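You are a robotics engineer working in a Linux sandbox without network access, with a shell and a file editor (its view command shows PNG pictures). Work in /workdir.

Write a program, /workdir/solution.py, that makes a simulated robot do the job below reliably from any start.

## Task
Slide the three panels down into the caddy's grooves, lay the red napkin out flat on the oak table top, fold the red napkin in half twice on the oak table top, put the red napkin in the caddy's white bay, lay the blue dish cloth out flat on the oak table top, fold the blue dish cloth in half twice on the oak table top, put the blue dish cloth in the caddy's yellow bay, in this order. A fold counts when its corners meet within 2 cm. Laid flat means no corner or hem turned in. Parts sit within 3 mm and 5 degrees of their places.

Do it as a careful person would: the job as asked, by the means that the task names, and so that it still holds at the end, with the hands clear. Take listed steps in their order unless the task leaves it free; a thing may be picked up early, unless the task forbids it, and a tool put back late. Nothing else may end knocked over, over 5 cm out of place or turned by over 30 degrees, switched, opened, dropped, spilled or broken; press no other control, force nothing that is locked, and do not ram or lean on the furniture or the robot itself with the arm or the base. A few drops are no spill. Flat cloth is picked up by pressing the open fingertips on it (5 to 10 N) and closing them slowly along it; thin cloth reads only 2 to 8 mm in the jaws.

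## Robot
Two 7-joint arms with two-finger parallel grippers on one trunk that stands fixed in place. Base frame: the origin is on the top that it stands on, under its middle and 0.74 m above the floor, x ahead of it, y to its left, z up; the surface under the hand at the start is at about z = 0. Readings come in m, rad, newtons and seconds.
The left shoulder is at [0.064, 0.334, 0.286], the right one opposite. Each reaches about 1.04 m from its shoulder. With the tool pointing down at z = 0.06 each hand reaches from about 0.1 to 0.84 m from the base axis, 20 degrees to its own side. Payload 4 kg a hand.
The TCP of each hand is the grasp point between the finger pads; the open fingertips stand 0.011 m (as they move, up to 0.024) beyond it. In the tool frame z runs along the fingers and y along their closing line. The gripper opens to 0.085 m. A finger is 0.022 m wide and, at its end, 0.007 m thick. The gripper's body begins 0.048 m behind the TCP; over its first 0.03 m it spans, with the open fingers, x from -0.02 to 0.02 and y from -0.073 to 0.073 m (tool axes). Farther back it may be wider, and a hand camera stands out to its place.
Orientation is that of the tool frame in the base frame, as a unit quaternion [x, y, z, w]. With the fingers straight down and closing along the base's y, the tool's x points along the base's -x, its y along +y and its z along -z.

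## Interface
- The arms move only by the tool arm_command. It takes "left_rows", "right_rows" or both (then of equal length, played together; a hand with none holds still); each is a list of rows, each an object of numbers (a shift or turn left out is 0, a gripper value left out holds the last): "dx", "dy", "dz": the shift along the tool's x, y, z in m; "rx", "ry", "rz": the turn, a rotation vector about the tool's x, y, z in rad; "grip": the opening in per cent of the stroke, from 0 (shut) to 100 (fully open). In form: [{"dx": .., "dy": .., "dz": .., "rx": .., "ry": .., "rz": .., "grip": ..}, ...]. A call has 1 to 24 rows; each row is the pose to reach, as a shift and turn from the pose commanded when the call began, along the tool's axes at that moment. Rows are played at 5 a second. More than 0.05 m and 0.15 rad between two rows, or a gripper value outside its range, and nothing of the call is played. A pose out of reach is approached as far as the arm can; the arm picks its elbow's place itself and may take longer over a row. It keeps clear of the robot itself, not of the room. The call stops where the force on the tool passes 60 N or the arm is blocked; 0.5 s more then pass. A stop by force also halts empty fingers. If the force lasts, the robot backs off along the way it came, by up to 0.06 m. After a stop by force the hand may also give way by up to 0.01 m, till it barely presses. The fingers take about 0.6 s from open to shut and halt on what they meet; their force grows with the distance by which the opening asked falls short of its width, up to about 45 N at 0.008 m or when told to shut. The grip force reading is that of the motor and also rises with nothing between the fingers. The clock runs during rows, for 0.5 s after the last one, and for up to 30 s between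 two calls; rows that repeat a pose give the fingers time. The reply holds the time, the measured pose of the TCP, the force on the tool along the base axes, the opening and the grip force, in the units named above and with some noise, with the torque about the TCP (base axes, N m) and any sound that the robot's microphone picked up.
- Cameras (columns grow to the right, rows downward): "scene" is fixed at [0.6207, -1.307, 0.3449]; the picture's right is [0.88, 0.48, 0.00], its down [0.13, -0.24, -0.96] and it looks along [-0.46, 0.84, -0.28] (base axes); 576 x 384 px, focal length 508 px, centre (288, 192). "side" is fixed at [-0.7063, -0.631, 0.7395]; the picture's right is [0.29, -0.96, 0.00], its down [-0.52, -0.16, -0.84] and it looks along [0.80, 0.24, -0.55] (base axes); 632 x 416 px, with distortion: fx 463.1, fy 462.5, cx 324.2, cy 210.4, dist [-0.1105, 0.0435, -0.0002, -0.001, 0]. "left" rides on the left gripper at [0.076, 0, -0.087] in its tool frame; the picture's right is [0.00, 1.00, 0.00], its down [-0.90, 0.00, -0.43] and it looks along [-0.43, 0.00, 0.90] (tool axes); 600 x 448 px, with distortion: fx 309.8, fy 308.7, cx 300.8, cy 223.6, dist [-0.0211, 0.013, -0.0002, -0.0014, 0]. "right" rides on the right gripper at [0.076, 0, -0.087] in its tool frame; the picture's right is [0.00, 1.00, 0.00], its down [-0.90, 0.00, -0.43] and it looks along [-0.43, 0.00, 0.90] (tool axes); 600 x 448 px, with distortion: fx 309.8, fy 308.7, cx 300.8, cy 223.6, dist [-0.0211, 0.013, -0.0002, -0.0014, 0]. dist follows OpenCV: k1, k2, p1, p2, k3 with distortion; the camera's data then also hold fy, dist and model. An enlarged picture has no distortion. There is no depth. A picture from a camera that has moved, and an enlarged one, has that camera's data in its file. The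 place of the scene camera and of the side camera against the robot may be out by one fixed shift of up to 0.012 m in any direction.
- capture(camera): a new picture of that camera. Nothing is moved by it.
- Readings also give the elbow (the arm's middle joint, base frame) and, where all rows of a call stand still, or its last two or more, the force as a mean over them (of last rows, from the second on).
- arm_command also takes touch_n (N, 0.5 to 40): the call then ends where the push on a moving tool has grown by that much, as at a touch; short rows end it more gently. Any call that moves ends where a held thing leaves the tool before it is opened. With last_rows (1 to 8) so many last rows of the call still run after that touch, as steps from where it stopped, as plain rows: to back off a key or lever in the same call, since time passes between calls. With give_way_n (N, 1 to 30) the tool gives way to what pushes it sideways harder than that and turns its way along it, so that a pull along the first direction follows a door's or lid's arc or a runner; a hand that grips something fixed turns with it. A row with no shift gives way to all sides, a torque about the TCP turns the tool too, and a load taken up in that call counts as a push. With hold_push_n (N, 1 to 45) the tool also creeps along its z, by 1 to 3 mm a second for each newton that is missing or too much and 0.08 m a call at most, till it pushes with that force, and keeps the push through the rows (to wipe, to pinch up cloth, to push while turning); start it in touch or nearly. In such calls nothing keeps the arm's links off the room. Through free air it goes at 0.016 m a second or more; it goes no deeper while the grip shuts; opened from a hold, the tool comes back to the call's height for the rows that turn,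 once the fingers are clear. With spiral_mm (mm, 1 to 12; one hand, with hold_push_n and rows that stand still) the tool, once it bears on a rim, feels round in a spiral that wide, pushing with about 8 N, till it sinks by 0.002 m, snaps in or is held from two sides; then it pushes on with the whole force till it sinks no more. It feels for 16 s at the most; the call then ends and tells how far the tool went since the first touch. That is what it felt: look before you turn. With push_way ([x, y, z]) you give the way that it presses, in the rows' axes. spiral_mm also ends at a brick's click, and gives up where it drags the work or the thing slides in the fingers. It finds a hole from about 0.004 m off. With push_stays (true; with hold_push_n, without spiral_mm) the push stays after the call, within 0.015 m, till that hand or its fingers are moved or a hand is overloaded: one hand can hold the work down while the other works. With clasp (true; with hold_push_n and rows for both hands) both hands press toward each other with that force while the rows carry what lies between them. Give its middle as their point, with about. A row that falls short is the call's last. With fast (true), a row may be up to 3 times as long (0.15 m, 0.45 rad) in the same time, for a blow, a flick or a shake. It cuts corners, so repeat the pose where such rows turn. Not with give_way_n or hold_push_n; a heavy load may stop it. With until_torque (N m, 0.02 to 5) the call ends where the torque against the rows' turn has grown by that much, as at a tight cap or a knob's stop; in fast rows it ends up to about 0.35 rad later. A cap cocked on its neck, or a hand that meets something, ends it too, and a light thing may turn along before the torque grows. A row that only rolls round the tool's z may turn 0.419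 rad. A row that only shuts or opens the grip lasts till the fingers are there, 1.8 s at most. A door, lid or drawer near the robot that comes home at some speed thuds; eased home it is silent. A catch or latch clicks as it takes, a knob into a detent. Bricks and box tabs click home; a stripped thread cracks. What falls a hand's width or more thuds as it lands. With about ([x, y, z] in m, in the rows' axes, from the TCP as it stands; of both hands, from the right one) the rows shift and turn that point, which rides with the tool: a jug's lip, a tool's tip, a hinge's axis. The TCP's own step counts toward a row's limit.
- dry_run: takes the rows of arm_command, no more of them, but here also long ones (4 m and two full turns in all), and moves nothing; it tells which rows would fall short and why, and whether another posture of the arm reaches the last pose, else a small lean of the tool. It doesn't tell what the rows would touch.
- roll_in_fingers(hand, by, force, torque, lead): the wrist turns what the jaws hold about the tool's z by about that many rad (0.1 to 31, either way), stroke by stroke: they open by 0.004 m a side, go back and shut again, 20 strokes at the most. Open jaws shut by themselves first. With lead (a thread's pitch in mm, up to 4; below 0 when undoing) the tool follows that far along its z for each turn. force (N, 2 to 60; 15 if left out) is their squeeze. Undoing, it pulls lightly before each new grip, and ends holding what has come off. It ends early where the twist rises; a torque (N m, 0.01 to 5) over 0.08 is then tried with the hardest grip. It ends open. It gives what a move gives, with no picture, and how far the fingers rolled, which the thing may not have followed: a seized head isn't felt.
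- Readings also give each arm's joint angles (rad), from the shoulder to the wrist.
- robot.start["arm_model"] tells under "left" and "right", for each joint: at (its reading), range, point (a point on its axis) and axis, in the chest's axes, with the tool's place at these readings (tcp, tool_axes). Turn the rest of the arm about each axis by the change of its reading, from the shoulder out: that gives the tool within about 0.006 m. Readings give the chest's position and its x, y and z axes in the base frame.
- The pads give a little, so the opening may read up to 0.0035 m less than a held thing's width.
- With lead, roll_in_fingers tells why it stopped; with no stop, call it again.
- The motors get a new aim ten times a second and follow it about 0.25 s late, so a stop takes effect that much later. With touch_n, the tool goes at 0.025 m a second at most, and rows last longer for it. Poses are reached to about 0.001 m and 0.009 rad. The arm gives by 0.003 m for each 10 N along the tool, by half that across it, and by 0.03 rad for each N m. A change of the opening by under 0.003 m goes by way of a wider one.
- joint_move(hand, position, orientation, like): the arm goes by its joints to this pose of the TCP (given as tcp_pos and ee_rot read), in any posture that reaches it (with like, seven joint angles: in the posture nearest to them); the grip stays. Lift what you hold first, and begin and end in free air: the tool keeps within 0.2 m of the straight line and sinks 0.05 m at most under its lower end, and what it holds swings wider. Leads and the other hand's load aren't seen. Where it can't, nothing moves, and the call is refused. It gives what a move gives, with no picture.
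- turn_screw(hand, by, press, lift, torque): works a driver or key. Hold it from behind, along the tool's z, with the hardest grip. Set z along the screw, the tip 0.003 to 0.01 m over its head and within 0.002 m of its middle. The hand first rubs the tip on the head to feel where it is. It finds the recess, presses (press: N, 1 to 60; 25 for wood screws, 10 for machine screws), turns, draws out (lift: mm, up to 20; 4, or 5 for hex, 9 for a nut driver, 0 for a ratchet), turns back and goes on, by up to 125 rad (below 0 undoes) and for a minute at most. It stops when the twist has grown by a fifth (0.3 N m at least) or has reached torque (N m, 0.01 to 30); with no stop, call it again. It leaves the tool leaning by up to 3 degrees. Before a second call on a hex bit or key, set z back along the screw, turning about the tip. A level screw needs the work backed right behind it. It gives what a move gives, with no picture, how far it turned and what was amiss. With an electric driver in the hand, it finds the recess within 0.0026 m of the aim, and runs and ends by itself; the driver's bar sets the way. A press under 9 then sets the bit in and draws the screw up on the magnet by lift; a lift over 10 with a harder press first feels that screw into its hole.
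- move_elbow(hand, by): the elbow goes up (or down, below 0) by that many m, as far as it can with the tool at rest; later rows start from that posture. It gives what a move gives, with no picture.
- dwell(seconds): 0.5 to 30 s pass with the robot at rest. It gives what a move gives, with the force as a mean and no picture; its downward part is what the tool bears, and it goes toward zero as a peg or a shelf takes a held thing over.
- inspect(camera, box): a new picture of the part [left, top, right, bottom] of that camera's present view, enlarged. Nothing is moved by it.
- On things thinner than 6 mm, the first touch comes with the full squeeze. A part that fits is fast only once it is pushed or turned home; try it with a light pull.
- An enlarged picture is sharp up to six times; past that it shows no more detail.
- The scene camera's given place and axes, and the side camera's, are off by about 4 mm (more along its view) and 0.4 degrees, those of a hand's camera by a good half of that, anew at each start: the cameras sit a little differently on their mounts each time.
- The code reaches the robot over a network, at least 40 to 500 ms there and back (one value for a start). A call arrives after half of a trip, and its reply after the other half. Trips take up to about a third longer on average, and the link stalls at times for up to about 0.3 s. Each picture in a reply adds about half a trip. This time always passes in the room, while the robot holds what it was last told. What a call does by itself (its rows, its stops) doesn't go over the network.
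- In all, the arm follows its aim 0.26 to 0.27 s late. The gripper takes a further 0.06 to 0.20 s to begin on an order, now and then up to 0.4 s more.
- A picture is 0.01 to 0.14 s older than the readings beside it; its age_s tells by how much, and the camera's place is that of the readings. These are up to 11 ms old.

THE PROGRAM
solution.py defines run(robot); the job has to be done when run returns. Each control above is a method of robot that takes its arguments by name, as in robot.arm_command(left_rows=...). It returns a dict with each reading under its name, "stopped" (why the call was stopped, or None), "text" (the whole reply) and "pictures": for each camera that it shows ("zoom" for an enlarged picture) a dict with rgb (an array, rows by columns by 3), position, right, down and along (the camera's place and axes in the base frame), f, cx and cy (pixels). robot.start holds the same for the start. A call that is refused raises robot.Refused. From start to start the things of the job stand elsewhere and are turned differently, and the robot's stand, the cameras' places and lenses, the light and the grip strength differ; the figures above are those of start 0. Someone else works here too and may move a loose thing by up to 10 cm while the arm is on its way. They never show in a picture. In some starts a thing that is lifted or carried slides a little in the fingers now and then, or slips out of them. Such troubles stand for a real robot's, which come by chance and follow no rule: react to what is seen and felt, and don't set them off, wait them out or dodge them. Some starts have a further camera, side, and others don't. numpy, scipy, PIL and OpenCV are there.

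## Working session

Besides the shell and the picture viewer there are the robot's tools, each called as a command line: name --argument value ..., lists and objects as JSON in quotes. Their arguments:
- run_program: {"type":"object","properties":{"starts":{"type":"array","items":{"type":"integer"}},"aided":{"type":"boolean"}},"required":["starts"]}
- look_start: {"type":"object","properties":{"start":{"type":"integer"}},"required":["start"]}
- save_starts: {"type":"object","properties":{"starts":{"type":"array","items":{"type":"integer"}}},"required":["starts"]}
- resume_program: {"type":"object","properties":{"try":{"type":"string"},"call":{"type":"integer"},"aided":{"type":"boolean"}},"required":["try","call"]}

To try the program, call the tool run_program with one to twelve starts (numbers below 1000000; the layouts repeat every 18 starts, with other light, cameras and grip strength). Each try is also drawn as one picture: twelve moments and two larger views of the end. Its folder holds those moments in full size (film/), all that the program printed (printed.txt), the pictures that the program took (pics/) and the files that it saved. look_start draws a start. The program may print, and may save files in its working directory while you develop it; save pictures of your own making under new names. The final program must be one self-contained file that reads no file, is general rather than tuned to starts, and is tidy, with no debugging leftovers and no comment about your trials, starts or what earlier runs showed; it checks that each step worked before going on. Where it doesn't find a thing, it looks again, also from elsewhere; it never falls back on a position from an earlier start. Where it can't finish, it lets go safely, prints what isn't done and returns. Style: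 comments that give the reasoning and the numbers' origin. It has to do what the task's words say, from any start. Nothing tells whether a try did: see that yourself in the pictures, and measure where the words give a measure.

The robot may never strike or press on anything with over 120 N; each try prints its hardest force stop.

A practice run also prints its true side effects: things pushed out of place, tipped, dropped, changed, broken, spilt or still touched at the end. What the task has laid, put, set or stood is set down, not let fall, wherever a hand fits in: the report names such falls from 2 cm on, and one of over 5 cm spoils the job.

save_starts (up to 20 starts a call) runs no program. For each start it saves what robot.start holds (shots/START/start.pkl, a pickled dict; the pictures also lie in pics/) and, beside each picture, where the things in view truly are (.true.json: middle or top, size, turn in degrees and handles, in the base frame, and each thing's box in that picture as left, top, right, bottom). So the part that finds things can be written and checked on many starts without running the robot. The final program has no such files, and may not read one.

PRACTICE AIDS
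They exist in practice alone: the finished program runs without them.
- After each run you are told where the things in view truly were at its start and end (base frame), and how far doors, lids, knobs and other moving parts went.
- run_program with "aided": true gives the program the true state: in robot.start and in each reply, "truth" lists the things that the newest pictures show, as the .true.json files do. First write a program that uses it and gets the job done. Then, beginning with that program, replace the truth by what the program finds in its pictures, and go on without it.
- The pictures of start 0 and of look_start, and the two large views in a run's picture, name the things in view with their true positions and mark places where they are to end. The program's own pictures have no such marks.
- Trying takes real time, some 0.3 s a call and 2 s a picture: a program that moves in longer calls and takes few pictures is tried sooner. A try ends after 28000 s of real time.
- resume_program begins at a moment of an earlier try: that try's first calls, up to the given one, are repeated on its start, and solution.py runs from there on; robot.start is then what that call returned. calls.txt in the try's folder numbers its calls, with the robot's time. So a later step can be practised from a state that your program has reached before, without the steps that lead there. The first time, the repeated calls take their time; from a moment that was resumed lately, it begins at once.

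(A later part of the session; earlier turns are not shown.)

```bash
cd /workdir; cat src/e_cloth.py
```

```text
# ---------------------------------------------------------------------------------------------
# Cloth
# ---------------------------------------------------------------------------------------------

CLOTH = 0.275                    # a cloth's side, measured in pictures
PINCH = 0.05                     # the opening from which a pinch starts
CORNER_PINCH, INSET = 0.045, 0.019     # that at a corner, and how far in from the tip; less slips, and more jams on a bunch
DEEPER = 0.02                    # jaws that shut round a raised ridge hold 38 mm of it, a pinch 18 mm
PATIENCE = 4800                  # seconds on the robot's clock: a cloth takes about 500, so each may be done over several times
TABLE = ((0.41, 0.0), (0.37, 0.25), (0.35, -0.8), (0.45, -0.42), (0.15, -0.6), (0.15, 0.0), (0.1, -0.85))      # views of all of it


def turned_in(quad):
    """The corners that do not lie out. Bowed hems leave true corners up to 9 mm short of the fitted ones."""
    return np.flatnonzero((quad.missing > 0.011) | (quad.missing > 0.006) & (quad.blunt > 0.014))


def rumpled(view, dye, outward):
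    """Whether a twice folded cloth is in disorder at its open corner, which points `outward`.

    The outline shows only the layer that reaches farthest. One that stops short, curls up or is tucked
    in casts a shadow inside it: there the light changes by over 3 % a millimetre, on smooth cloth by 1 to 2 %.
    A corner that is 20 mm off lies at least 15 mm inside the outline."""
    pixels = np.argwhere(dye)[:, ::-1].astype(np.int32)
    corner = max(view.place(cv2.boxPoints(cv2.minAreaRect(pixels))), key=lambda p: p @ outward)
    hull = cv2.fillConvexPoly(np.zeros_like(dye), cv2.convexHull(pixels), 1)
    inside = (cv2.distanceTransform(hull, cv2.DIST_L2, 5) > 15) & (cv2.distanceTransform(dye, cv2.DIST_L2, 5) > 4)
    shaded = view.place(np.argwhere(inside & (view.shading(1.0) > 0.031))[:, ::-1])
    return (np.linalg.norm(shaded - corner, axis=1) < 0.07).sum() > 25


def neat_folds(cloth):
    """0 for a cloth that lies flat, 1 or 2 if it is neatly halved that often, else None."""
    quad = cloth.quad()
    if quad is None:
        return None
    short, long = np.sort(quad.sides).reshape(2, 2)
    if short.min() > CLOTH - 0.01 and quad.bulge < 0.005 and not len(turned_in(quad)):
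        return 0
    # Corners 20 mm apart would make the folded cloth 10 mm wider.
    if short.max() < CLOTH / 2 + 0.012 and short.min() > CLOTH / 2 - 0.015 and quad.bulge < 0.008 and np.abs(quad.missing).max() < 0.015:
        if long.min() > CLOTH - 0.012:
            return 1
        if long.max() < CLOTH / 2 + 0.013 and not rumpled(cloth.view, cloth.dye, -X - Y):
            return 2
    return None


class ClothJob:
    """Lays one cloth flat, folds it twice and puts it away."""

    def __init__(self, arms, panels, colour):
        self.arms, self.panels, self.colour = arms, panels, colour
        self.place = WORK            # where the cloth should be
        self.folds = -1              # the folds seen since it last lay flat; -1 till then
        self.accepted = False        # whether it was seen to lie neatly in its bay
        self.doubts = 0              # how often only a shadow spoke against that
        self.let_go_at, self.strokes = [], []
        self.widest, self.was_wide = 0.0, False
        self.stalls, self.lifts, self.hooks = 0, 0, 0
        self.dice = np.random.default_rng(0)

    # Looking

    def view(self, xy):
        far = abs(xy[1]) > 0.5
        picture = self.arms.look_down('left' if xy[1] > 0.15 else 'right', xy, 0.5 if far else 0.6, np.pi / 2 if far else np.pi)
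        cloth = Cloth(TopView(picture, xy, 0.27), self.colour)
        cloth.name = keep(picture, self.colour + DEV.pop('tag', '')); draw(cloth)  #DEV
        return cloth

    def look(self):
        """The cloth from above: where it should be, else anywhere on the table."""
        for xy in (self.place, *TABLE):
            cloth = self.view(np.array(xy))
            if xy is self.place and self.let_go_at and (not cloth.area or cloth.cut_off):
                for hand in filter(self.hooked, HANDS):
                    if self.hooks == 5:
                        raise GiveUp('it stays caught on a finger')
                    self.unhook(hand)
                    raise Trouble('the cloth hung on a finger')
                cloth = self.view(xy)
            for _ in range(2):
                if cloth.area and cloth.cut_off:
                    cloth = self.view(cloth.centre)
            if cloth.area:
                return cloth
        raise GiveUp('it is not to be seen')

    def hooked(self, hand):
        """Whether the dye shows right at the fingertips, against two parts of the table."""
        for yaw in (0.6 * np.pi, 1.4 * np.pi):
            self.arms.travel({**PARKED, hand: PARKED[hand].but(z=0.36, yaw=yaw, gap=0.025)})
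            picture = self.arms.picture(hand, [240, 232, 360, 312])
            show(picture, 'hook'); say('hook share', hand, dye_mask(picture['rgb'], picture['oak'], self.colour).mean())  #DEV
            if dye_mask(picture['rgb'], picture['oak'], self.colour).mean() < 0.03:
                return False
        return True

    def unhook(self, hand):
        """Now and then the cloth clings to a pad after the jaws have opened, too fast to be pulled off along the finger.

        The other hand takes hold of it and pulls across the pad, from each of four sides and ever harder."""
        arms, other, side = self.arms, OTHER[hand], SIDE[hand] * Y
        self.hooks += 1
        caught = fingertips(WORK + 0.1 * side, 0.02, np.pi + SIDE[hand] * np.pi / 2, gap=0.03)
        grip = fingertips(WORK, 0, np.pi - SIDE[hand] * np.pi / 2, -0.35 * side, PINCH)
        arms.travel({hand: caught.but(shift=-0.28 * side, rise=0.28), other: ASIDE[other]})
        arms.move({hand: caught}, step=0.03)
        arms.move({other: [grip.but(shift=-0.1 * side, z=CRUISE), grip.but(rise=0.04)]})
        self.pinch({other: grip})
        slack = fingertips(WORK - 0.01 * side, 0.13, grip.yaw, -0.85 * side)      # a little above the clinging spot
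        for pull, quarters in zip(np.repeat((15, 25, 35), 4), (0, 1, 2, 3, 3, 2, 1, 0, 0, 1, 2, 3)):
            arms.move({other: slack, hand: caught.but(rise=0.07, yaw=caught.yaw - SIDE[hand] * quarters * np.pi / 2)}, step=0.02)
            fast = arms.move({other: slack.but(shift=-0.1 * side)}, step=0.005, touch_n=float(pull))
            state(arms, 'pulled %s %s' % (pull, fast)); peek(arms, at(WORK + 0.04 * side, 0.1), 0.15, 'zpull')  #DEV
            if not fast:
                return self.trail(other)
        arms.move({other: slack}, step=0.02)
        self.let_go([other])

    # Taking hold and letting go

    def touch_down(self, poses):
        """From free air down to the table, gently for the last centimetre."""
        self.arms.move({h: p.but(rise=0.011) for h, p in poses.items()}, step=0.02)
        self.arms.move({h: p.but(rise=-0.012) for h, p in poses.items()}, step=0.004, touch_n=3)

    def shut(self, poses, rise=0.0, **options):
        """Shuts the jaws slowly from the poses' openings, with the fingertips kept at their height."""
        now = self.arms.poses()
        self.arms.move({h: [fingertips(self.arms.tips(h), self.arms.tips(h)[2] + rise, now[h].yaw, now[h].lean, p.gap * f)
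                            for f in (1, 1, 0.86, 0.72, 0.58, 0.44, 0.3, 0, 0)] for h, p in poses.items()}, **options)
        state(self.arms, 'pinched')  #DEV
        if any(self.arms.width(hand) < EMPTY for hand in poses):
            raise Trouble('a pinch missed')

    def pinch(self, poses):
        """Presses the open fingertips on the cloth and shuts them along it."""
        self.touch_down(poses)
        self.shut(poses, hold_push_n=7)

    def pinch_corners(self, poses):
        """Jaws that stay over 4 mm apart have jammed on a bunch, which would slip or lie down crumpled. They take it anew, higher up.

        Under 1.3 mm they hold no loop, only an edge that would slip too."""
        arms = self.arms
        self.pinch(poses)
        thick = {hand: arms.pose(hand) for hand in poses if arms.width(hand) > 0.004}
        if thick:
            arms.move({h: [fingertips(arms.tips(h), arms.tips(h)[2] + rise, now.yaw, gap=gap)
                           for gap, rise in ((0.014, 0.001), (0.014, 0.003), (0.014, 0.005), (0.0, 0.005), (0.0, 0.005))] for h, now in thick.items()})
            state(arms, 'pinched')  #DEV
        if any(arms.width(hand) < 0.0013 for hand in poses):
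            raise Trouble('a pinch missed')

    def hover(self, poses, height=0.04):
        """Takes the hands over their poses; a hand without one goes no farther aside than it must."""
        poses = {hand: pose.but(rise=height) for hand, pose in poses.items()}
        aside = {hand: stand_aside(hand, self.arms.pose(hand).yaw) for hand in HANDS}
        near = {hand: pose.but(xy=PARKED[hand].p) for hand, pose in aside.items()}
        self.arms.travel({**(near if clearance({**near, **poses}) > 0.06 else aside), **poses})

    def let_go(self, hands, gap=0.03):
        now = self.arms.poses()
        self.let_go_at = [now[hand].p[:2] for hand in hands]
        self.arms.move({h: [now[h].but(gap=gap * f, rise=0.002 * k) for k, f in enumerate((0.4, 0.7, 1, 1))]
                        + [now[h].but(z=max(now[h].p[2], CRUISE), gap=gap)] for h in hands})

    def free_hands(self):
        """After trouble: a cloth that still hangs from a hand is laid on the work place."""
        keeps = [hand for hand in self.arms.holding() if self.arms.pose(hand).p[2] > 0.07][:1]
        opens = [hand for hand in HANDS if hand not in keeps and self.arms.width(hand) < 0.02]
        if opens:
            self.let_go(opens)
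        for hand in keeps:
            self.trail(hand)
        self.arms.park()

    # Laying flat

    def trail(self, hand):
        """Draws the cloth that hangs from one hand across the work place, which shakes out the heap."""
        yaw, side = np.clip(self.arms.pose(hand).yaw, 0.4 * np.pi, 1.55 * np.pi), SIDE[hand] * Y
        self.arms.travel({hand: Pose(at(WORK + 0.2 * side, 0.4), yaw), OTHER[hand]: stand_aside(OTHER[hand], self.arms.pose(OTHER[hand]).yaw)})
        self.arms.move({hand: Pose(at(WORK - 0.18 * side, 0.032), yaw)}, step=0.035)
        self.let_go([hand], PINCH)

    def pinch_at(self, hand, xy, closing):
        """The pinch at xy, on the table or a bay's floor, if the hand reaches it clear of caddy, panels and stand."""
        around = [self.panels.caddy, self.panels.stand] + self.panels.known()
        ground = min(self.panels.caddy.height(xy), FLOOR)
        for lean in np.outer((0, 0.25, 0.45), unit(xy - BASE[hand])):
            for yaw in sorted(yaws_for(hand, xy, closing, lean), key=lambda yaw: abs(yaw - np.pi)):
                pose = fingertips(xy, ground, yaw, lean, PINCH)
                body = pose.p + gripper_points(PINCH + 0.01) @ pose.R.T
                heights = np.max([thing.height(body[:, :2]) for thing in around if thing], 0)
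                if abs(unit(lean) @ closing) < 0.3 and not (heights > np.maximum(body[:, 2], ground)).any():
                    return pose
        return None

    def drag_out(self, cloth):
        """Takes the cloth by a corner, or else anywhere, and trails it over the work place.

        The tip that hung lowest, and so lies farthest from where the cloth was let go, is a true corner."""
        # With both fingers on the cloth, a pinch takes the top layer alone; that undoes a fold.
        inset = 0.021 + 0.013 * (bool(self.let_go_at) and self.dice.random() < 0.5)
        spots = [(tip.quality + (12 * min(norm(tip.p - p) for p in self.let_go_at) + 0.3 * self.dice.random() if self.let_go_at else
                                 8 * cloth.view.sample(cloth.depth, tip.p + 0.06 * tip.inward) + 0.1 * self.dice.random()),
                  tip.p + inset * tip.inward, tip.inward) for tip in cloth.tips()]
        spots += [(cloth.view.sample(cloth.depth, xy) - 1, xy, direction(self.dice.uniform(0, np.pi)))
                  for xy in self.dice.choice(cloth.points, 200)]
        hands = sorted(HANDS, key=lambda hand: norm(cloth.centre - BASE[hand]))
        grips = ((hand, self.pinch_at(hand, xy, closing)) for _, xy, closing in sorted(spots, key=lambda spot: -spot[0]) for hand in hands)
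        hand, grip = next((pair for pair in grips if pair[1]), (None, None))
        if grip is None:
            raise GiveUp('it lies out of reach')
        draw(cloth, [(grip.p[:2], perp(direction(grip.yaw)), PINCH)], 'drag')  #DEV
        self.hover({hand: grip})
        self.pinch({hand: grip})
        self.place = WORK
        if self.panels.caddy.height(grip.p[:2]) and self.arms.move({hand: grip.but(z=0.12, gap=None)}, touch_n=6):
            self.let_go([hand])
            raise Trouble('the cloth is caught in the caddy')
        way = [grip.but(z=0.13, gap=None)]
        if grip.p[1] < self.panels.caddy.xy[1] - BEAM:      # round the caddy's far end, so that it neither snags nor can fall in
            lane = max(0.52, self.panels.caddy.xy[0] + 0.34)
            yaw = np.clip(grip.yaw, 0.4 * np.pi, 1.55 * np.pi)
            way += [Pose([lane - 0.09, -0.76, 0.28], yaw), Pose([lane, -0.6, 0.33], yaw), Pose([lane, -0.35, 0.38], yaw)]
        self.arms.move({hand: way})
        self.trail(hand)

    def corner_pairs(self, cloth):
        """Pairs of tips, best first: a hem's length apart, with all the cloth to one side of them."""
        tips, pairs = cloth.tips(), []
        # What the fingers just held is often still bunched; what hung free has opened. Chance gets out of ruts.
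        scores = [0.5 * tip.quality - 0.15 * any(norm(tip.p - p) < 0.06 for p in self.let_go_at)
                  + min(0.03 * self.lifts, 0.2) * self.dice.random() for tip in tips]
        for (a, first), (b, second) in combinations(zip(tips, scores), 2):
            length = norm(a.p - b.p) / CLOTH
            aside = (cloth.points - a.p) @ perp(unit(a.p - b.p))
            astride = min((aside > 0.01).mean(), (aside < -0.01).mean())
            if 0.5 < length < 1.3:
                pairs.append((min(length, 0.95) - 4 * max(0, length - 1.04) - 2.5 * astride + first + second, a, b))
        return [pair[1:] for pair in sorted(pairs, key=lambda pair: -pair[0])]

    @staticmethod
    def lifting_rows(grips, body, flip):
        """Up from two pinches to where the cloth hangs free, turning the line between the hands to y.

        `body` is the side, +x or -x, to which the cloth would then lie from the hands."""
        middle, half = (grips['left'].p + grips['right'].p)[:2] / 2, (grips['left'].p - grips['right'].p)[:2] / 2
        turn = wrap(np.pi / 2 - heading(half))
        start, count = WORK + (-body if flip else body) * 0.18 * X, int(max(9 + 4 * flip, abs(turn) / 0.1 + 4))
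        ways, twist = {}, 0.0
        for hand, grip in grips.items():
            ranges = np.array([yaw_range(hand, Pose(at(WORK + (x, 0.12 * SIDE[hand]), 0), 0)) for x in (-0.18, 0.18)])
< truncated lines 258-339 >
...and a stroke at the wrong one does no harm.
        faults = []
        for i, share in product(range(4), (0.5, 0.07, 0.93)):
            short = CLOTH - (1 - share) * quad.sides[i - 1] - share * quad.sides[(i + 1) % 4]
            inward = perp(unit(quad.edges[i]))
            faults += [(quad.corners[i] + share * quad.edges[i] - short * inward, inward, short)] * int(short > 0.016)
        return faults

    def flatten(self, cloth):
        """One step toward flat. The corners that were held end tucked under; flipped, they curl up and can be ironed out."""
        quad, strokes, self.strokes = cloth.quad(), self.strokes, []
        wide = quad is not None and cloth.area > 0.8 * CLOTH ** 2 and quad.sides.min() > 0.225 and quad.missing.max() < 0.05
        for k, stroke in enumerate(strokes if wide else []):
            if self.faults(quad, stroke):
                DEV['tag'] = stroke  #DEV
                for fault in self.faults(quad, stroke):
                    self.iron(*fault, stroke)
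                self.strokes = strokes[k + 1:]
                return
        self.stalls = 0 if wide or cloth.area > self.widest + 0.004 else self.stalls + 1
        self.widest = cloth.area if wide or self.stalls == 2 else max(self.widest, cloth.area)
        if norm(cloth.centre - WORK) > 0.2 or self.stalls == 2:
            DEV['tag'] = 'drag'  #DEV
            self.drag_out(cloth)
            self.widest = 0.0
        else:
            flip = bool(wide and (cloth.area > 0.88 * CLOTH ** 2 or self.was_wide))
            DEV['tag'] = 'flip' if flip else 'spread'  #DEV
            self.spread(cloth, flip)
            self.strokes = ['hems', 'plough', 'draw', 'plough', 'draw'] * flip
        self.was_wide = wide

    # Folding

    @staticmethod
    def plan_fold(quad, line, insets, splay, way):
        """Both hands on the fold line, that far in from its two ends, and their path: (merit, grips, lifts, lays) or None.

        Close together, the hands must splay, that is lean apart."""
        line, breadth, length = quad.axis(line)
        top, offsets = length / 2 + 0.025, {1: breadth / 2 - insets[0], -1: breadth / 2 - insets[1]}
        plans = []
        for end in (1, -1):      # the end that the left hand takes
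            out = {h: end * SIDE[h] * line for h in HANDS}
            arm = {h: offsets[end * SIDE[h]] * out[h] for h in HANDS}
            for yaws in product(*(yaws_for(h, quad.centre + arm[h], perp(line), splay * out[h]) for h in HANDS)):
                yaw = dict(zip(HANDS, yaws))

                def pose(h, centre, z, turn, lean):
                    outward, reach, lean_out = turned(out[h], turn), norm(arm[h]), splay
                    if splay and z and h == 'right':
                        # Its deeper grip must lie lower, or on the table farther back; else the fold line arches and the halves ripple.
                        drop = np.clip(z - 0.019, 0, DEEPER * np.cos(lean))
                        centre, z, reach, lean_out = centre - np.sqrt(DEEPER ** 2 - drop ** 2) * way, z - drop, reach - 0.005, 0.7 * splay
                    return fingertips(centre + reach * outward, z, yaw[h] + turn, lean_out * outward + lean * way, None if z else PINCH)

                def hands(centre, z, turn=0.0, lean=0.0):
                    return {h: pose(h, centre, z, turn, lean) for h in HANDS}
                grips, start = hands(quad.centre, 0), WORK - 0.13 * way
                turn = wrap(heading(way) - heading(perp(line)), np.pi)
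                lifts = [hands(quad.centre + f * (start - quad.centre), top, f * turn) for f in np.linspace(0, 1, 7)]
                lays = [hands(start + x * way, z, turn, lean)
                        for x, z, lean in ((0.01, top - 0.03, 0), (0.11, 0.045, 0.39), (0.14, 0.019, 0.5), (0.17, 0.013, 0.5))]
                stages = [grips] + lifts[::3] + lays
                room = min(map(clearance, stages))
                if room > 0.012 and all(reachable(h, stage[h]) for stage in stages for h in HANDS):
                    margin = min(ease(h, stage[h]) for stage in stages for h in HANDS)
                    plans.append((min(room, 0.04) + min(margin, 0.06) - 0.015 * abs(turn), grips, lifts, lays))
        return max(plans, key=lambda plan: plan[0], default=None)

    def pinch_both_layers(self, grips, first):
        """A pinch takes the top layer alone, except at the first fold, where the two are one.

        So the hand there goes first and raises a tent. The other shuts round the tent's ridge without pressing."""
        arms, second = self.arms, OTHER[first]
        out = unit((grips[first].p - grips[second].p)[:2])
        foot = grips[second].p + finger_length(PINCH) * grips[second].R[:, 2]
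        around = fingertips(foot, 0, grips[second].yaw, grips[second].lean - 0.25 * out, 0.06)
        self.hover({first: grips[first], second: around})
        arms.move({first: grips[first].but(rise=0.011), second: around.but(rise=0.014)}, step=0.02)
        self.pinch({first: grips[first]})
        for _ in range(2):      # a loop of the top layer alone reads under 2.4 mm; the crease it leaves helps the next pinch
            if arms.width(first) < 0.0024:
                arms.move({first: [arms.pose(first).but(gap=0.02, rise=0.004), grips[first].but(rise=0.018)]}, step=0.01)
                self.pinch({first: grips[first]})
        span = norm((arms.tips(first) - foot)[:2])
        arms.move({first: [fingertips(foot[:2] + np.sqrt(span ** 2 - z ** 2) * out, z, grips[first].yaw, grips[first].lean)
                           for z in (0.017, 0.034, 0.05)]}, step=0.01)
        arms.move({second: around.but(rise=0.0022 + 0.011 * np.sin(norm(around.lean)))}, step=0.01)      # the fingers' low edges 2 mm up
        self.shut({second: around})

    def fold(self, cloth):
        """Lifts the cloth by its fold line, so that the halves hang even, and lays it down trailing.

        The first fold comes to lie on the left and the second on the far side, so the hands work side by side after it."""
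        arms, quad, way = self.arms, cloth.quad(), X if self.folds else Y
        plans = [self.plan_fold(quad, Y, (0.02, 0.042), 0.26, way)] if self.folds else \
            [self.plan_fold(quad, line, (0.022, 0.022), 0.0, way) for line in (X, Y)]
        plan = max(filter(None, plans), key=lambda plan: plan[0], default=None)
        if plan is None:
            self.folds = -1
            return self.spread(cloth, False)
        _, grips, lifts, lays = plan
        draw(cloth, [(g.p[:2], perp(direction(g.yaw)), PINCH) for g in grips.values()])  #DEV
        if self.folds:
            self.pinch_both_layers(grips, 'left')
        else:
            self.hover(grips)
            self.pinch(grips)
        arms.move({h: [stage[h] for stage in lifts] for h in HANDS}, step=0.03)
        state(arms, 'lifted'); peek(arms, (arms.tips('left') + arms.tips('right')) / 2 - [0, 0, 0.06], 0.17, 'zhang')  #DEV
        if self.folds and 'side' in arms.robot.start['pictures']: peek(arms, (arms.tips('left') + arms.tips('right')) / 2 - [0, 0, 0.05], 0.15, 'zside', 'side')  #DEV
        arms.move({h: [stage[h] for stage in lays] for h in HANDS}, step=0.02)
        # Opened a little, the rear finger tips the pinched ridge forward on its way out.
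        arms.move({h: [pose.but(gap=0.013), pose.but(gap=0.021), pose.but(shift=0.035 * way, rise=0.03),
                       pose.but(shift=0.035 * way, z=CRUISE, lean=lifts[-1][h].lean)] for h, pose in lays[-1].items()}, step=0.02)
        self.let_go_at = [WORK + 0.07 * (Y + self.folds * X)]

    # Putting away

    def take_folded(self, cloth):
        """Leaves all four layers clamped in the right hand, at the middle of the second fold.

        No finger gets under cloth that lies flat, so the left hand first raises that fold by the end where all layers meet.
        It goes up and inward, as in turning a page. The fold then stands upright, and the right fingers need not drag the top layer."""
        arms, quad = self.arms, cloth.quad()
        i = np.argmax(quad.edges @ Y)
        along, side = unit(quad.edges[i]), -perp(unit(quad.edges[i]))
        spots = {'left': quad.corners[i] + quad.edges[i] - 0.016 * along - 0.019 * side,
                 'right': quad.corners[i] + quad.edges[i] / 2 - 0.004 * along - 0.022 * side}
        # The wrists lean apart, and the cameras face away from each other.
        grips = {h: fingertips(spots[h], 0, heading(along) + np.pi * (h == 'left'), 0.33 * SIDE[h] * along, gap) for h, gap in zip(HANDS, (PINCH, 0.06))}
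        if not all(reachable(h, grips[h]) for h in HANDS) or clearance(grips) < 0.012:
            self.folds = -1
            raise Trouble('the folded cloth lies out of reach')
        draw(cloth, [(spots[h], side, grips[h].gap) for h in HANDS])  #DEV
        self.hover({**grips, 'right': grips['right'].but(rise=0.015)}, 0.05)
        self.pinch({'left': grips['left']})
        tips, left = arms.tips('left'), arms.pose('left')
        arms.move({'left': fingertips(tips[:2] - 0.016 * side, tips[2] + 0.056, left.yaw, left.lean - 0.15 * side)}, step=0.01)
        arms.move({'right': grips['right'].but(rise=0.013)}, step=0.01)
        self.shut({'right': grips['right']})
        arms.move({'right': arms.pose('right').but(rise=0.025)}, step=0.01)
        left = arms.pose('left')
        arms.move({'left': [left.but(gap=0.015), left.but(gap=0.025), left.but(shift=0.05 * along, rise=0.03),
                            left.but(shift=0.16 * along, z=CRUISE)]}, step=0.02)
        arms.move({'right': arms.pose('right').but(z=0.22, lean=-0.15 * along)}, step=0.025)      # the lean at which the fold hangs level
        state(arms, 'taken')  #DEV
        if not 0.0022 < arms.width('right') < 0.0085:      # less is not four layers, and more is a buckle that would slip
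            self.folds = -1
            raise Trouble('the inner layers are not held')

    def put_away(self, cloth):
        """Carries the folded cloth to its bay and lays it in, trailing."""
        arms = self.arms

        def bay_pose(x, z):
            """Across the caddy and away from the arm's base, with the wrist tipped that way.

            The grip is 15 mm off the fold's middle, toward the camera."""
            yaw = wrap(self.panels.caddy.yaw, np.pi)
            way, front = -perp(direction(yaw)), -direction(yaw)
            return fingertips(self.panels.caddy.bay(self.colour) + x * way + 0.015 * front, FLOOR + z, yaw, 0.42 * way + 0.15 * front)

        self.take_folded(cloth)
        peek(arms, arms.pose('right').p - [0, 0, 0.07], 0.13, 'zcarry')  #DEV
        arms.travel({'right': bay_pose(-0.08, 0.2), 'left': PARKED['left']})
        arms.move({'right': [bay_pose(-0.08, 0.2)] * 2})
        picture = arms.picture('right')
        show(picture, 'zhover', True); say('hover', self.panels.caddy.edge_points(picture, 4)[3])  #DEV
        if self.panels.caddy.edge_points(picture, 4)[3] < 0.3:
            self.panels.look_at_caddy()
            arms.travel({'right': bay_pose(-0.08, 0.2)})
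        self.place = self.panels.caddy.bay(self.colour)
        # The hem hangs 105 to 125 mm below the fingertips. It lands next to the wall with the hand
        # already under way, so that no corner is tucked; the hand then comes down at 45 degrees.
        path = ((-0.08, 0.14), (-0.07, 0.118), (0.026, 0.025), (0.04, 0.014))
        arms.move({'right': [bay_pose(x, z) for x, z in path]}, step=0.015)
        state(arms, 'in bay')  #DEV
        arms.move({'right': [bay_pose(*path[-1]).but(gap=gap) for gap in (0.015, 0.028, 0.028)] + [bay_pose(0.06, z) for z in (0.04, 0.15)]}, step=0.02)

    def is_put_away(self):
        """True if all the dye lies inside the bay, in a patch of the folded cloth's size."""
        caddy, bay = self.panels.caddy, self.panels.caddy.bay(self.colour)
        picture = self.arms.look_down('right', bay, 0.5, np.pi / 2)
        view = TopView(picture, bay, 0.2, FLOOR + 0.005)
        dye = opened(view.redrawn(dye_mask(picture['rgb'], picture['oak'], self.colour)), 2)
        cv2.imwrite(keep(picture, self.colour + 'bay'), view.rgb[:, :, ::-1])  #DEV
        peek(self.arms, at(bay, FLOOR), 0.13, 'zbay', 'right')  #DEV
        if dye.sum() * view.scale ** 2 < 0.008:
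            return False
        points = view.place(np.argwhere(dye)[:, ::-1]) - bay
        extent = max(np.abs(points @ caddy.along).max(), np.abs(points @ perp(caddy.along)).max())
        sides = cv2.minAreaRect(points.astype(np.float32))[1]
        say('BAY extent %.0f sides %.0f %.0f' % (1e3 * extent, 1e3 * sides[0], 1e3 * sides[1]), 'middle', f3(points.mean(0)))  #DEV
        stripes = 0.018 if self.colour == 'red' else 0.036      # white stripes may lie along one of its edges, or the dish cloth's along two
        if extent > 0.103 or min(sides) < CLOTH / 2 - stripes or max(sides) > CLOTH / 2 + 0.018:
            return False
        # A shadow that is there a third time, after folding anew, is more likely a panel's than a layer's.
        doubt = not self.accepted and self.doubts < 2 and rumpled(view, dye, Y - X)
        self.doubts += doubt
        return not doubt

    def advance(self):
        """Looks, and takes the step that is due. Each fold counts only if the one before was seen to be neat."""
        self.accepted = self.place is not WORK and self.is_put_away()
        if self.accepted:
            return True
        cloth = self.look()
        folds = neat_folds(cloth)
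        self.folds, spoilt = (folds, False) if folds is not None and folds <= self.folds + 1 else (-1, self.folds >= 0)
        report(cloth, self); dev_guard()  #DEV
        if 'fold' in cloth.name: peek(self.arms, at(cloth.centre - 0.05 * Y, 0), 0.13 if cloth.area < 0.03 else 0.19, 'zlow')  #DEV
        if spoilt and cloth.area < 0.7 * CLOTH ** 2:      # lifted by two corners, it would stay folded
            DEV['tag'] = 'drag'  #DEV
            self.drag_out(cloth)
        elif self.folds < 0:
            self.flatten(cloth)
        elif self.folds < 2:
            DEV['tag'] = 'fold%d' % (self.folds + 1)  #DEV
            self.fold(cloth)
            if self.folds == 1:
                self.panels.look_at_caddy()      # it is loose, and may have shifted since it was last seen
        else:
            self.put_away(cloth)
        return False

    def run(self):
        upset = False
        while True:
            try:
                if upset:
                    self.free_hands()
                upset = False
                if self.advance():
                    return
            except Trouble as trouble:
                say('TROUBLE', trouble); state(self.arms); dev_guard(trouble)  #DEV
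                upset = True
            if self.arms.reading['clock'] > PATIENCE and (upset or self.place is WORK):      # what was just put away is still looked at
                raise GiveUp('it has not come to lie in its bay, neatly folded')
```

```bash
cd /workdir; sed -n 255,342p src/e_cloth.py; cat src/f_main.py; cat dev/hooks.py
```

```text
        ways, twist = {}, 0.0
        for hand, grip in grips.items():
            ranges = np.array([yaw_range(hand, Pose(at(WORK + (x, 0.12 * SIDE[hand]), 0), 0)) for x in (-0.18, 0.18)])
            wanted = grip.yaw + turn + flip * body * SIDE[hand] * np.pi / 2      # the corners must point to the new side
            yaw = np.clip(wanted, ranges[:, 0].max(), ranges[:, 1].min())
            ways[hand], twist = [], twist + abs(yaw - wanted)
            for i in range(1, count + 1):
                done = max(0, (i - 3) / (count - 3))
                xy = middle + (start - middle) * i / count + SIDE[hand] * 0.92 * turned(half, turn * done)      # with slack in the hem
                ways[hand].append(Pose(at(xy, TIP + 0.32 * min(1, i / 8)), grip.yaw + (yaw - grip.yaw) * done))
        return ways, abs(turn), twist

    def plan_lift(self, cloth, a, b, flip):
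        """The cheapest way to take two tips in two hands, as (grips, rows), or None."""
        plans = []
        for left, right in ((a, b), (b, a)):
            body = -np.sign((cloth.centre - left.p) @ perp(left.p - right.p))
            choices = [[fingertips(tip.p + INSET * tip.inward, 0, yaw, gap=CORNER_PINCH)
                        for yaw in yaws_for(hand, tip.p + INSET * tip.inward, tip.inward)] for hand, tip in zip(HANDS, (left, right))]
            for pair in product(*choices):
                grips = dict(zip(HANDS, pair))
                ways, turn, twist = self.lifting_rows(grips, body, flip)
                if turn < 2.1 and all(reachable(h, pose, 0.1) for h in HANDS for pose in ways[h][2::3]):
                    stages = [grips, {h: grips[h].but(z=CRUISE) for h in HANDS}] + [{h: ways[h][i] for h in HANDS} for i in (3, 6, -1)]
                    room = min(map(clearance, stages))
                    plans += [(0.5 * turn + 2 * twist + 20 * max(0, 0.05 - room), grips, ways)] * int(room > 0.015)
        return min(plans, key=lambda plan: plan[0])[1:] if plans else None

    def spread(self, cloth, flip):
        """Lifts the cloth by two corners, draws the hem taut and lays it down trailing, with `flip` on its other face."""
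        arms, self.lifts = self.arms, self.lifts + 1
        plan = next(filter(None, (self.plan_lift(cloth, a, b, flip) for a, b in self.corner_pairs(cloth)[:4])), None)
        if plan is None:
            return self.drag_out(cloth)
        grips, ways = plan
        draw(cloth, [(g.p[:2], perp(direction(g.yaw)), PINCH) for g in grips.values()], 'flip' * flip)  #DEV
        self.hover(grips)
        self.pinch_corners(grips)
        self.place, start = WORK, ways['left'][-1].p[0]
        arms.move(ways, step=0.048)
        if not arms.move({h: ways[h][-1].but(xy=(start, WORK[1] + SIDE[h] * 0.17)) for h in HANDS}, step=0.004, touch_n=2):
            raise Trouble('a corner has slipped')
        state(arms, 'taut')  #DEV
        now, way = arms.poses(), np.sign(WORK[0] - start)
        half = (now['left'].p[1] - now['right'].p[1]) / 2 - 0.003
        path = ((-0.18, 0.285), (0.075, 0.025), (0.105, 0.02), (0.115, 0.007))      # 45 degrees down, so it rolls out without slack
        arms.move({h: [fingertips(WORK + (way * x, SIDE[h] * half), z, now[h].yaw) for x, z in path] for h in HANDS}, step=0.03)
        self.let_go(HANDS)

    def iron(self, corner, inward, missing, stroke):
        """One finger pins the cloth on its diagonal while the other opens toward the corner.

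        To 'plough', it starts behind a flap that lies on top and skims 2 mm high, which turns the flap
        out. To 'draw', it starts on the cloth next to the tip and pulls the last bend straight."""
        if stroke != 'draw':
            reach = 2 * missing + 0.026
            last = min(reach - 0.006, 0.083)
            steps = [(gap, 0.002) for gap in np.linspace(0.012, last, int(last / 0.006) - 1)] + [(last, 0.0)]
        else:
            reach = min(missing + 0.052, 0.09)
            first = reach - missing - 0.012
            steps = [(gap, 0.0005) for gap in np.linspace(first, min(first + missing, 0.083), int(missing / 0.004) + 2)]
        pin, plans = corner + (reach + 0.0035) * inward, []      # a fingertip's middle is 3.5 mm from its pad
        for hand in HANDS:
            for yaw in yaws_for(hand, pin, inward):
                way = [fingertips(pin - (gap / 2 + 0.0035) * inward, (gap / 2 + 0.007) * high / (gap + 0.007), yaw,
                                  high / (gap + 0.007) * inward, gap) for gap, high in steps]
                now = self.arms.pose(hand)
                if all(reachable(hand, pose) for pose in way):
                    plans.append((abs(yaw - now.yaw) + 10 * norm(now.p[:2] - pin) - 10 * SIDE[hand] * (pin - WORK)[1], hand, way))
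        if not plans:
            raise Trouble('the corner is out of reach')
        _, hand, way = min(plans, key=lambda plan: plan[0])
        self.hover({hand: way[0]})
        self.touch_down({hand: way[0]})
        rise = self.arms.pose(hand).p[2] - way[0].p[2]
        self.arms.move({hand: [pose.but(rise=rise) for pose in way[:1] + way + way[-1:] * 2]}, hold_push_n=5)
        self.arms.move({hand: [self.arms.pose(hand).but(rise=rise) for rise in (0.01, 0.055)]}, step=0.03)

    @staticmethod
    def faults(quad, stroke):
        """Where that stroke is due: for each place the hem's true position, the way in, and how much is missing."""
        if stroke != 'hems':
            return [(quad.corners[i], quad.inward[i], quad.missing[i]) for i in turned_in(quad)]
        # The outline doesn't tell which of two opposite hems is turned in, and a stroke at the wrong one does no harm.
        faults = []
        for i, share in product(range(4), (0.5, 0.07, 0.93)):
            short = CLOTH - (1 - share) * quad.sides[i - 1] - share * quad.sides[(i + 1) % 4]
# ---------------------------------------------------------------------------------------------
# The job
# ---------------------------------------------------------------------------------------------

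def run(robot):
    arms = Arms(robot)
    panels = PanelJob(arms)
    napkin, dish_cloth = ClothJob(arms, panels, 'red'), ClothJob(arms, panels, 'blue')
    steps = [('sliding the panels into the grooves', panels),
             ('laying out, folding and putting away the red napkin', napkin),
             ('laying out, folding and putting away the blue dish cloth', dish_cloth),
             ('making sure that the red napkin still lies folded in its bay', napkin)]
    try:
        while steps:
            steps[0][1].run()
            say('PANELS DONE' if len(steps) == 4 else 'STEP DONE')  #DEV
            steps.pop(0)
        print('The job is done.')
    except GiveUp as reason:
        print('Stopped, as %s. Not done: %s.' % (reason, '; '.join(name for name, _ in steps)))
    try:
        if steps:
            steps[0][1].free_hands()
        arms.park()
    except Trouble as trouble:
        print('The hands are not parked: %s.' % trouble)

import time, pickle, traceback
LOG = open('log.txt', 'w'); DEV = dict(rng=np.random.default_rng(), n=0, k=0, t0=time.time(), truth=None, clock=0)
def f3(v): return np.round(np.asarray(v, float), 3).tolist()
def say(*a): print('#%d t=%.0f' % (DEV['n'], DEV['clock']), *a, file=LOG, flush=True)
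def dev_call(arms, control, r):
    DEV['n'] += 1; DEV['clock'] = arms.reading['clock']
    if r.get('truth'): DEV['truth'] = r['truth']
    extra = [l for l in r['text'].splitlines() if not l.startswith(('clock', 'left_', 'right_', 'chest', 'left joints', 'right joints', 'taken', 'truth')) and 'as much as was asked' not in l and 'of its own' not in l and 'stops so far' not in l]
    if extra: say([e[:200] for e in extra])
def state(arms, txt=''):
    say(txt, 'real=%.0f' % (time.time() - DEV['t0']), ' | '.join('%s %s w%.4f F%s j%.1f' % (h[0], f3(arms.pose(h).p), arms.width(h), np.round(arms.force(h), 1).tolist(), arms.reading[h + '_joint angles'][2]) for h in HANDS))
def keep(pic, name, raw=True):
    DEV['k'] += 1
    if raw:
        q = dict(pic); q['rgb'] = cv2.imencode('.png', pic['rgb'])[1]; q['truth'] = DEV['truth']
        pickle.dump(q, open('p%03d_%s.pkl' % (DEV['k'], name), 'wb'))
    return 'x%03d_%s.jpg' % (DEV['k'], name)
def show(pic, name, raw=False):
    cv2.imwrite(keep(pic, name, raw), pic['rgb'][:, :, ::-1])
def draw(cl, marks=(), txt=''):
    im = cl.view.rgb.copy(); px = lambda p: tuple(np.round(cl.view.pixel(p)).astype(int).tolist())
    if cl.area:
        for t in cl.tips(): cv2.putText(im, '%.1f' % t.quality, px(t.p - 0.012 * t.inward), 0, 0.4, (0, 255, 0), 1)
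        q = cl.quad()
        if q is not None:
            for c, m in zip(q.corners, q.missing):
                cv2.circle(im, px(c), 2, (255, 255, 0), -1); cv2.putText(im, '%.0f' % (1000 * m), px(c + 0.03 * unit(cl.centre - c)), 0, 0.5, (255, 255, 0), 1)
            txt = ' '.join('%.0f' % (1000 * s) for s in q.sides) + ' b%.0f ' % (1000 * q.bulge) + txt
        for p, d, w in marks:
            for sgn in (1, -1):
                f = p + sgn * d * w / 2
                cv2.line(im, px(f - 0.011 * perp(d)), px(f + 0.011 * perp(d)), (0, 255, 255), 2)
    cv2.putText(im, 'A%.0f %s' % (cl.area * 1e4, txt), (5, im.shape[0] - 10), 0, 0.7, (255, 255, 255), 2)
    cv2.imwrite(cl.name, im[:, :, ::-1])
def start_id(robot):
    T = [(0.3864, -0.5839), (0.3881, -0.4924), (0.4156, -0.6272), (0.4261, -0.46), (0.4894, -0.5042), (0.4327, -0.4873), (0.4948, -0.5669), (0.4672, -0.5176), (0.4114, -0.6301), (0.4568, -0.5859), (0.4342, -0.589), (0.4111, -0.4734), (0.4644, -0.5921), (0.4607, -0.6277), (0.4963, -0.5318), (0.4828, -0.577), (0.3738, -0.4907), (0.4478, -0.5532)]
    return int(np.argmin(np.linalg.norm(np.array(T) - robot.start['right_tcp_pos'][:2], axis=1)))
def peek(arms, P3, half, name, cam='scene'):
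    pic = arms.robot.start['pictures'].get(cam)
    if cam in HANDS:
        p, R = arms.frame(cam)
        pic = dict(position=p + R @ CAMERA, right=R @ [0, 1, 0], down=R @ [-0.903, 0, -0.43], along=R @ [-0.43, 0, 0.903], f=309.8, cx=300.8, cy=223.6, rgb=np.zeros((448, 600)))
    u, v = project(pic, P3); r = pic['f'] * half / norm(np.asarray(P3) - pic['position']); H, Wd = pic['rgb'].shape[:2]
    box = [np.clip(u - r, 0, Wd - 20), np.clip(v - 0.75 * r, 0, H - 20), np.clip(u + r, 20, Wd), np.clip(v + 0.75 * r, 20, H)]
    z = arms.picture(cam, box)
    if cam in HANDS: z = dict(rgb=z['rgb'][::-1, ::-1])
    show(z, name)
def true_panel(arms, tag, xy=None):
    arms.call('capture', camera='scene'); p, R = arms.frame('right'); p = p if xy is None else at(xy, 0.04)
    T = [t for t in DEV['truth'] or [] if t['name'] == 'caddy panel']; C = [t for t in DEV['truth'] or [] if t['name'] == 'linen caddy']
    if not T: return say(tag, 'no truth')
    t = min(T, key=lambda t: norm(np.array(t['centre']) - p)); u = direction(arms.pose('right').yaw); d = np.array(t['centre']) - p
    say('TRUE', tag, 'along %.1f across %.1f dz %.1f' % (1e3 * d[:2] @ u, 1e3 * d[:2] @ perp(u), 1e3 * d[2]), t['yaw'], t['tilt'], t['foot_top_z'], C and (C[0]['centre'][:2], C[0]['yaw']))
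def dev_carry(job): pass
def dev_fallen(job, pictures, middle, axes, share, grips):
    ims = []; g = min(grips, key=lambda g: g[0]) if grips else None
    for pic in pictures:
        im = pic['rgb'].copy(); C = project(pic, middle + PANEL_CORNERS @ axes.T)
        cv2.polylines(im, [cv2.convexHull(C.astype(np.int32))], True, (255, 0, 255), 1)
        if g is not None:
            for u in project(pic, g[2].p + gripper_points(g[2].gap)[:40] @ g[2].R.T): cv2.circle(im, tuple(u.astype(int).tolist()), 1, (0, 255, 255), -1)
        ims.append(im)
    show(dict(rgb=np.hstack(ims)), 'fallen')
    T = [t for t in DEV['truth'] or [] if t['name'] == 'caddy panel']; t = min(T, key=lambda t: norm(t['centre'] - middle), default=None)
    say('FALLEN', f3(middle), 'normal', np.round(axes[:, 1], 2), 'up', np.round(axes[:, 2], 2), 'share %.2f' % share, 'cost', g and (round(g[0], 2), round(g[1], 4), g[3], g[4]), 'true', t and (t['centre'], t['tilt']))
def report(cl, job):
    q = cl.quad(); mm = lambda v: ' '.join('%.0f' % (1000 * g) for g in v)
    say('RESULT', cl.name[1:-4], 'folds', job.folds, 'A%.0f' % (cl.area * 1e4), '' if q is None else 's %s m %s b %s g%.0f' % (mm(q.sides), mm(q.missing), mm(q.blunt), 1e3 * q.bulge))

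def dev_guard(trouble=None):
    if trouble is not None:
        DEV.setdefault('troubles', []).append(str(trouble)[:25]); T = DEV['troubles']
        if len(T) >= 4 and len(set(T[-4:])) == 1 and 'missed' not in T[-1] and 'slipped' not in T[-1]: raise GiveUp('same trouble')
    if time.time() - DEV['t0'] > DEV.get('limit', 1e9): raise GiveUp('time')
```

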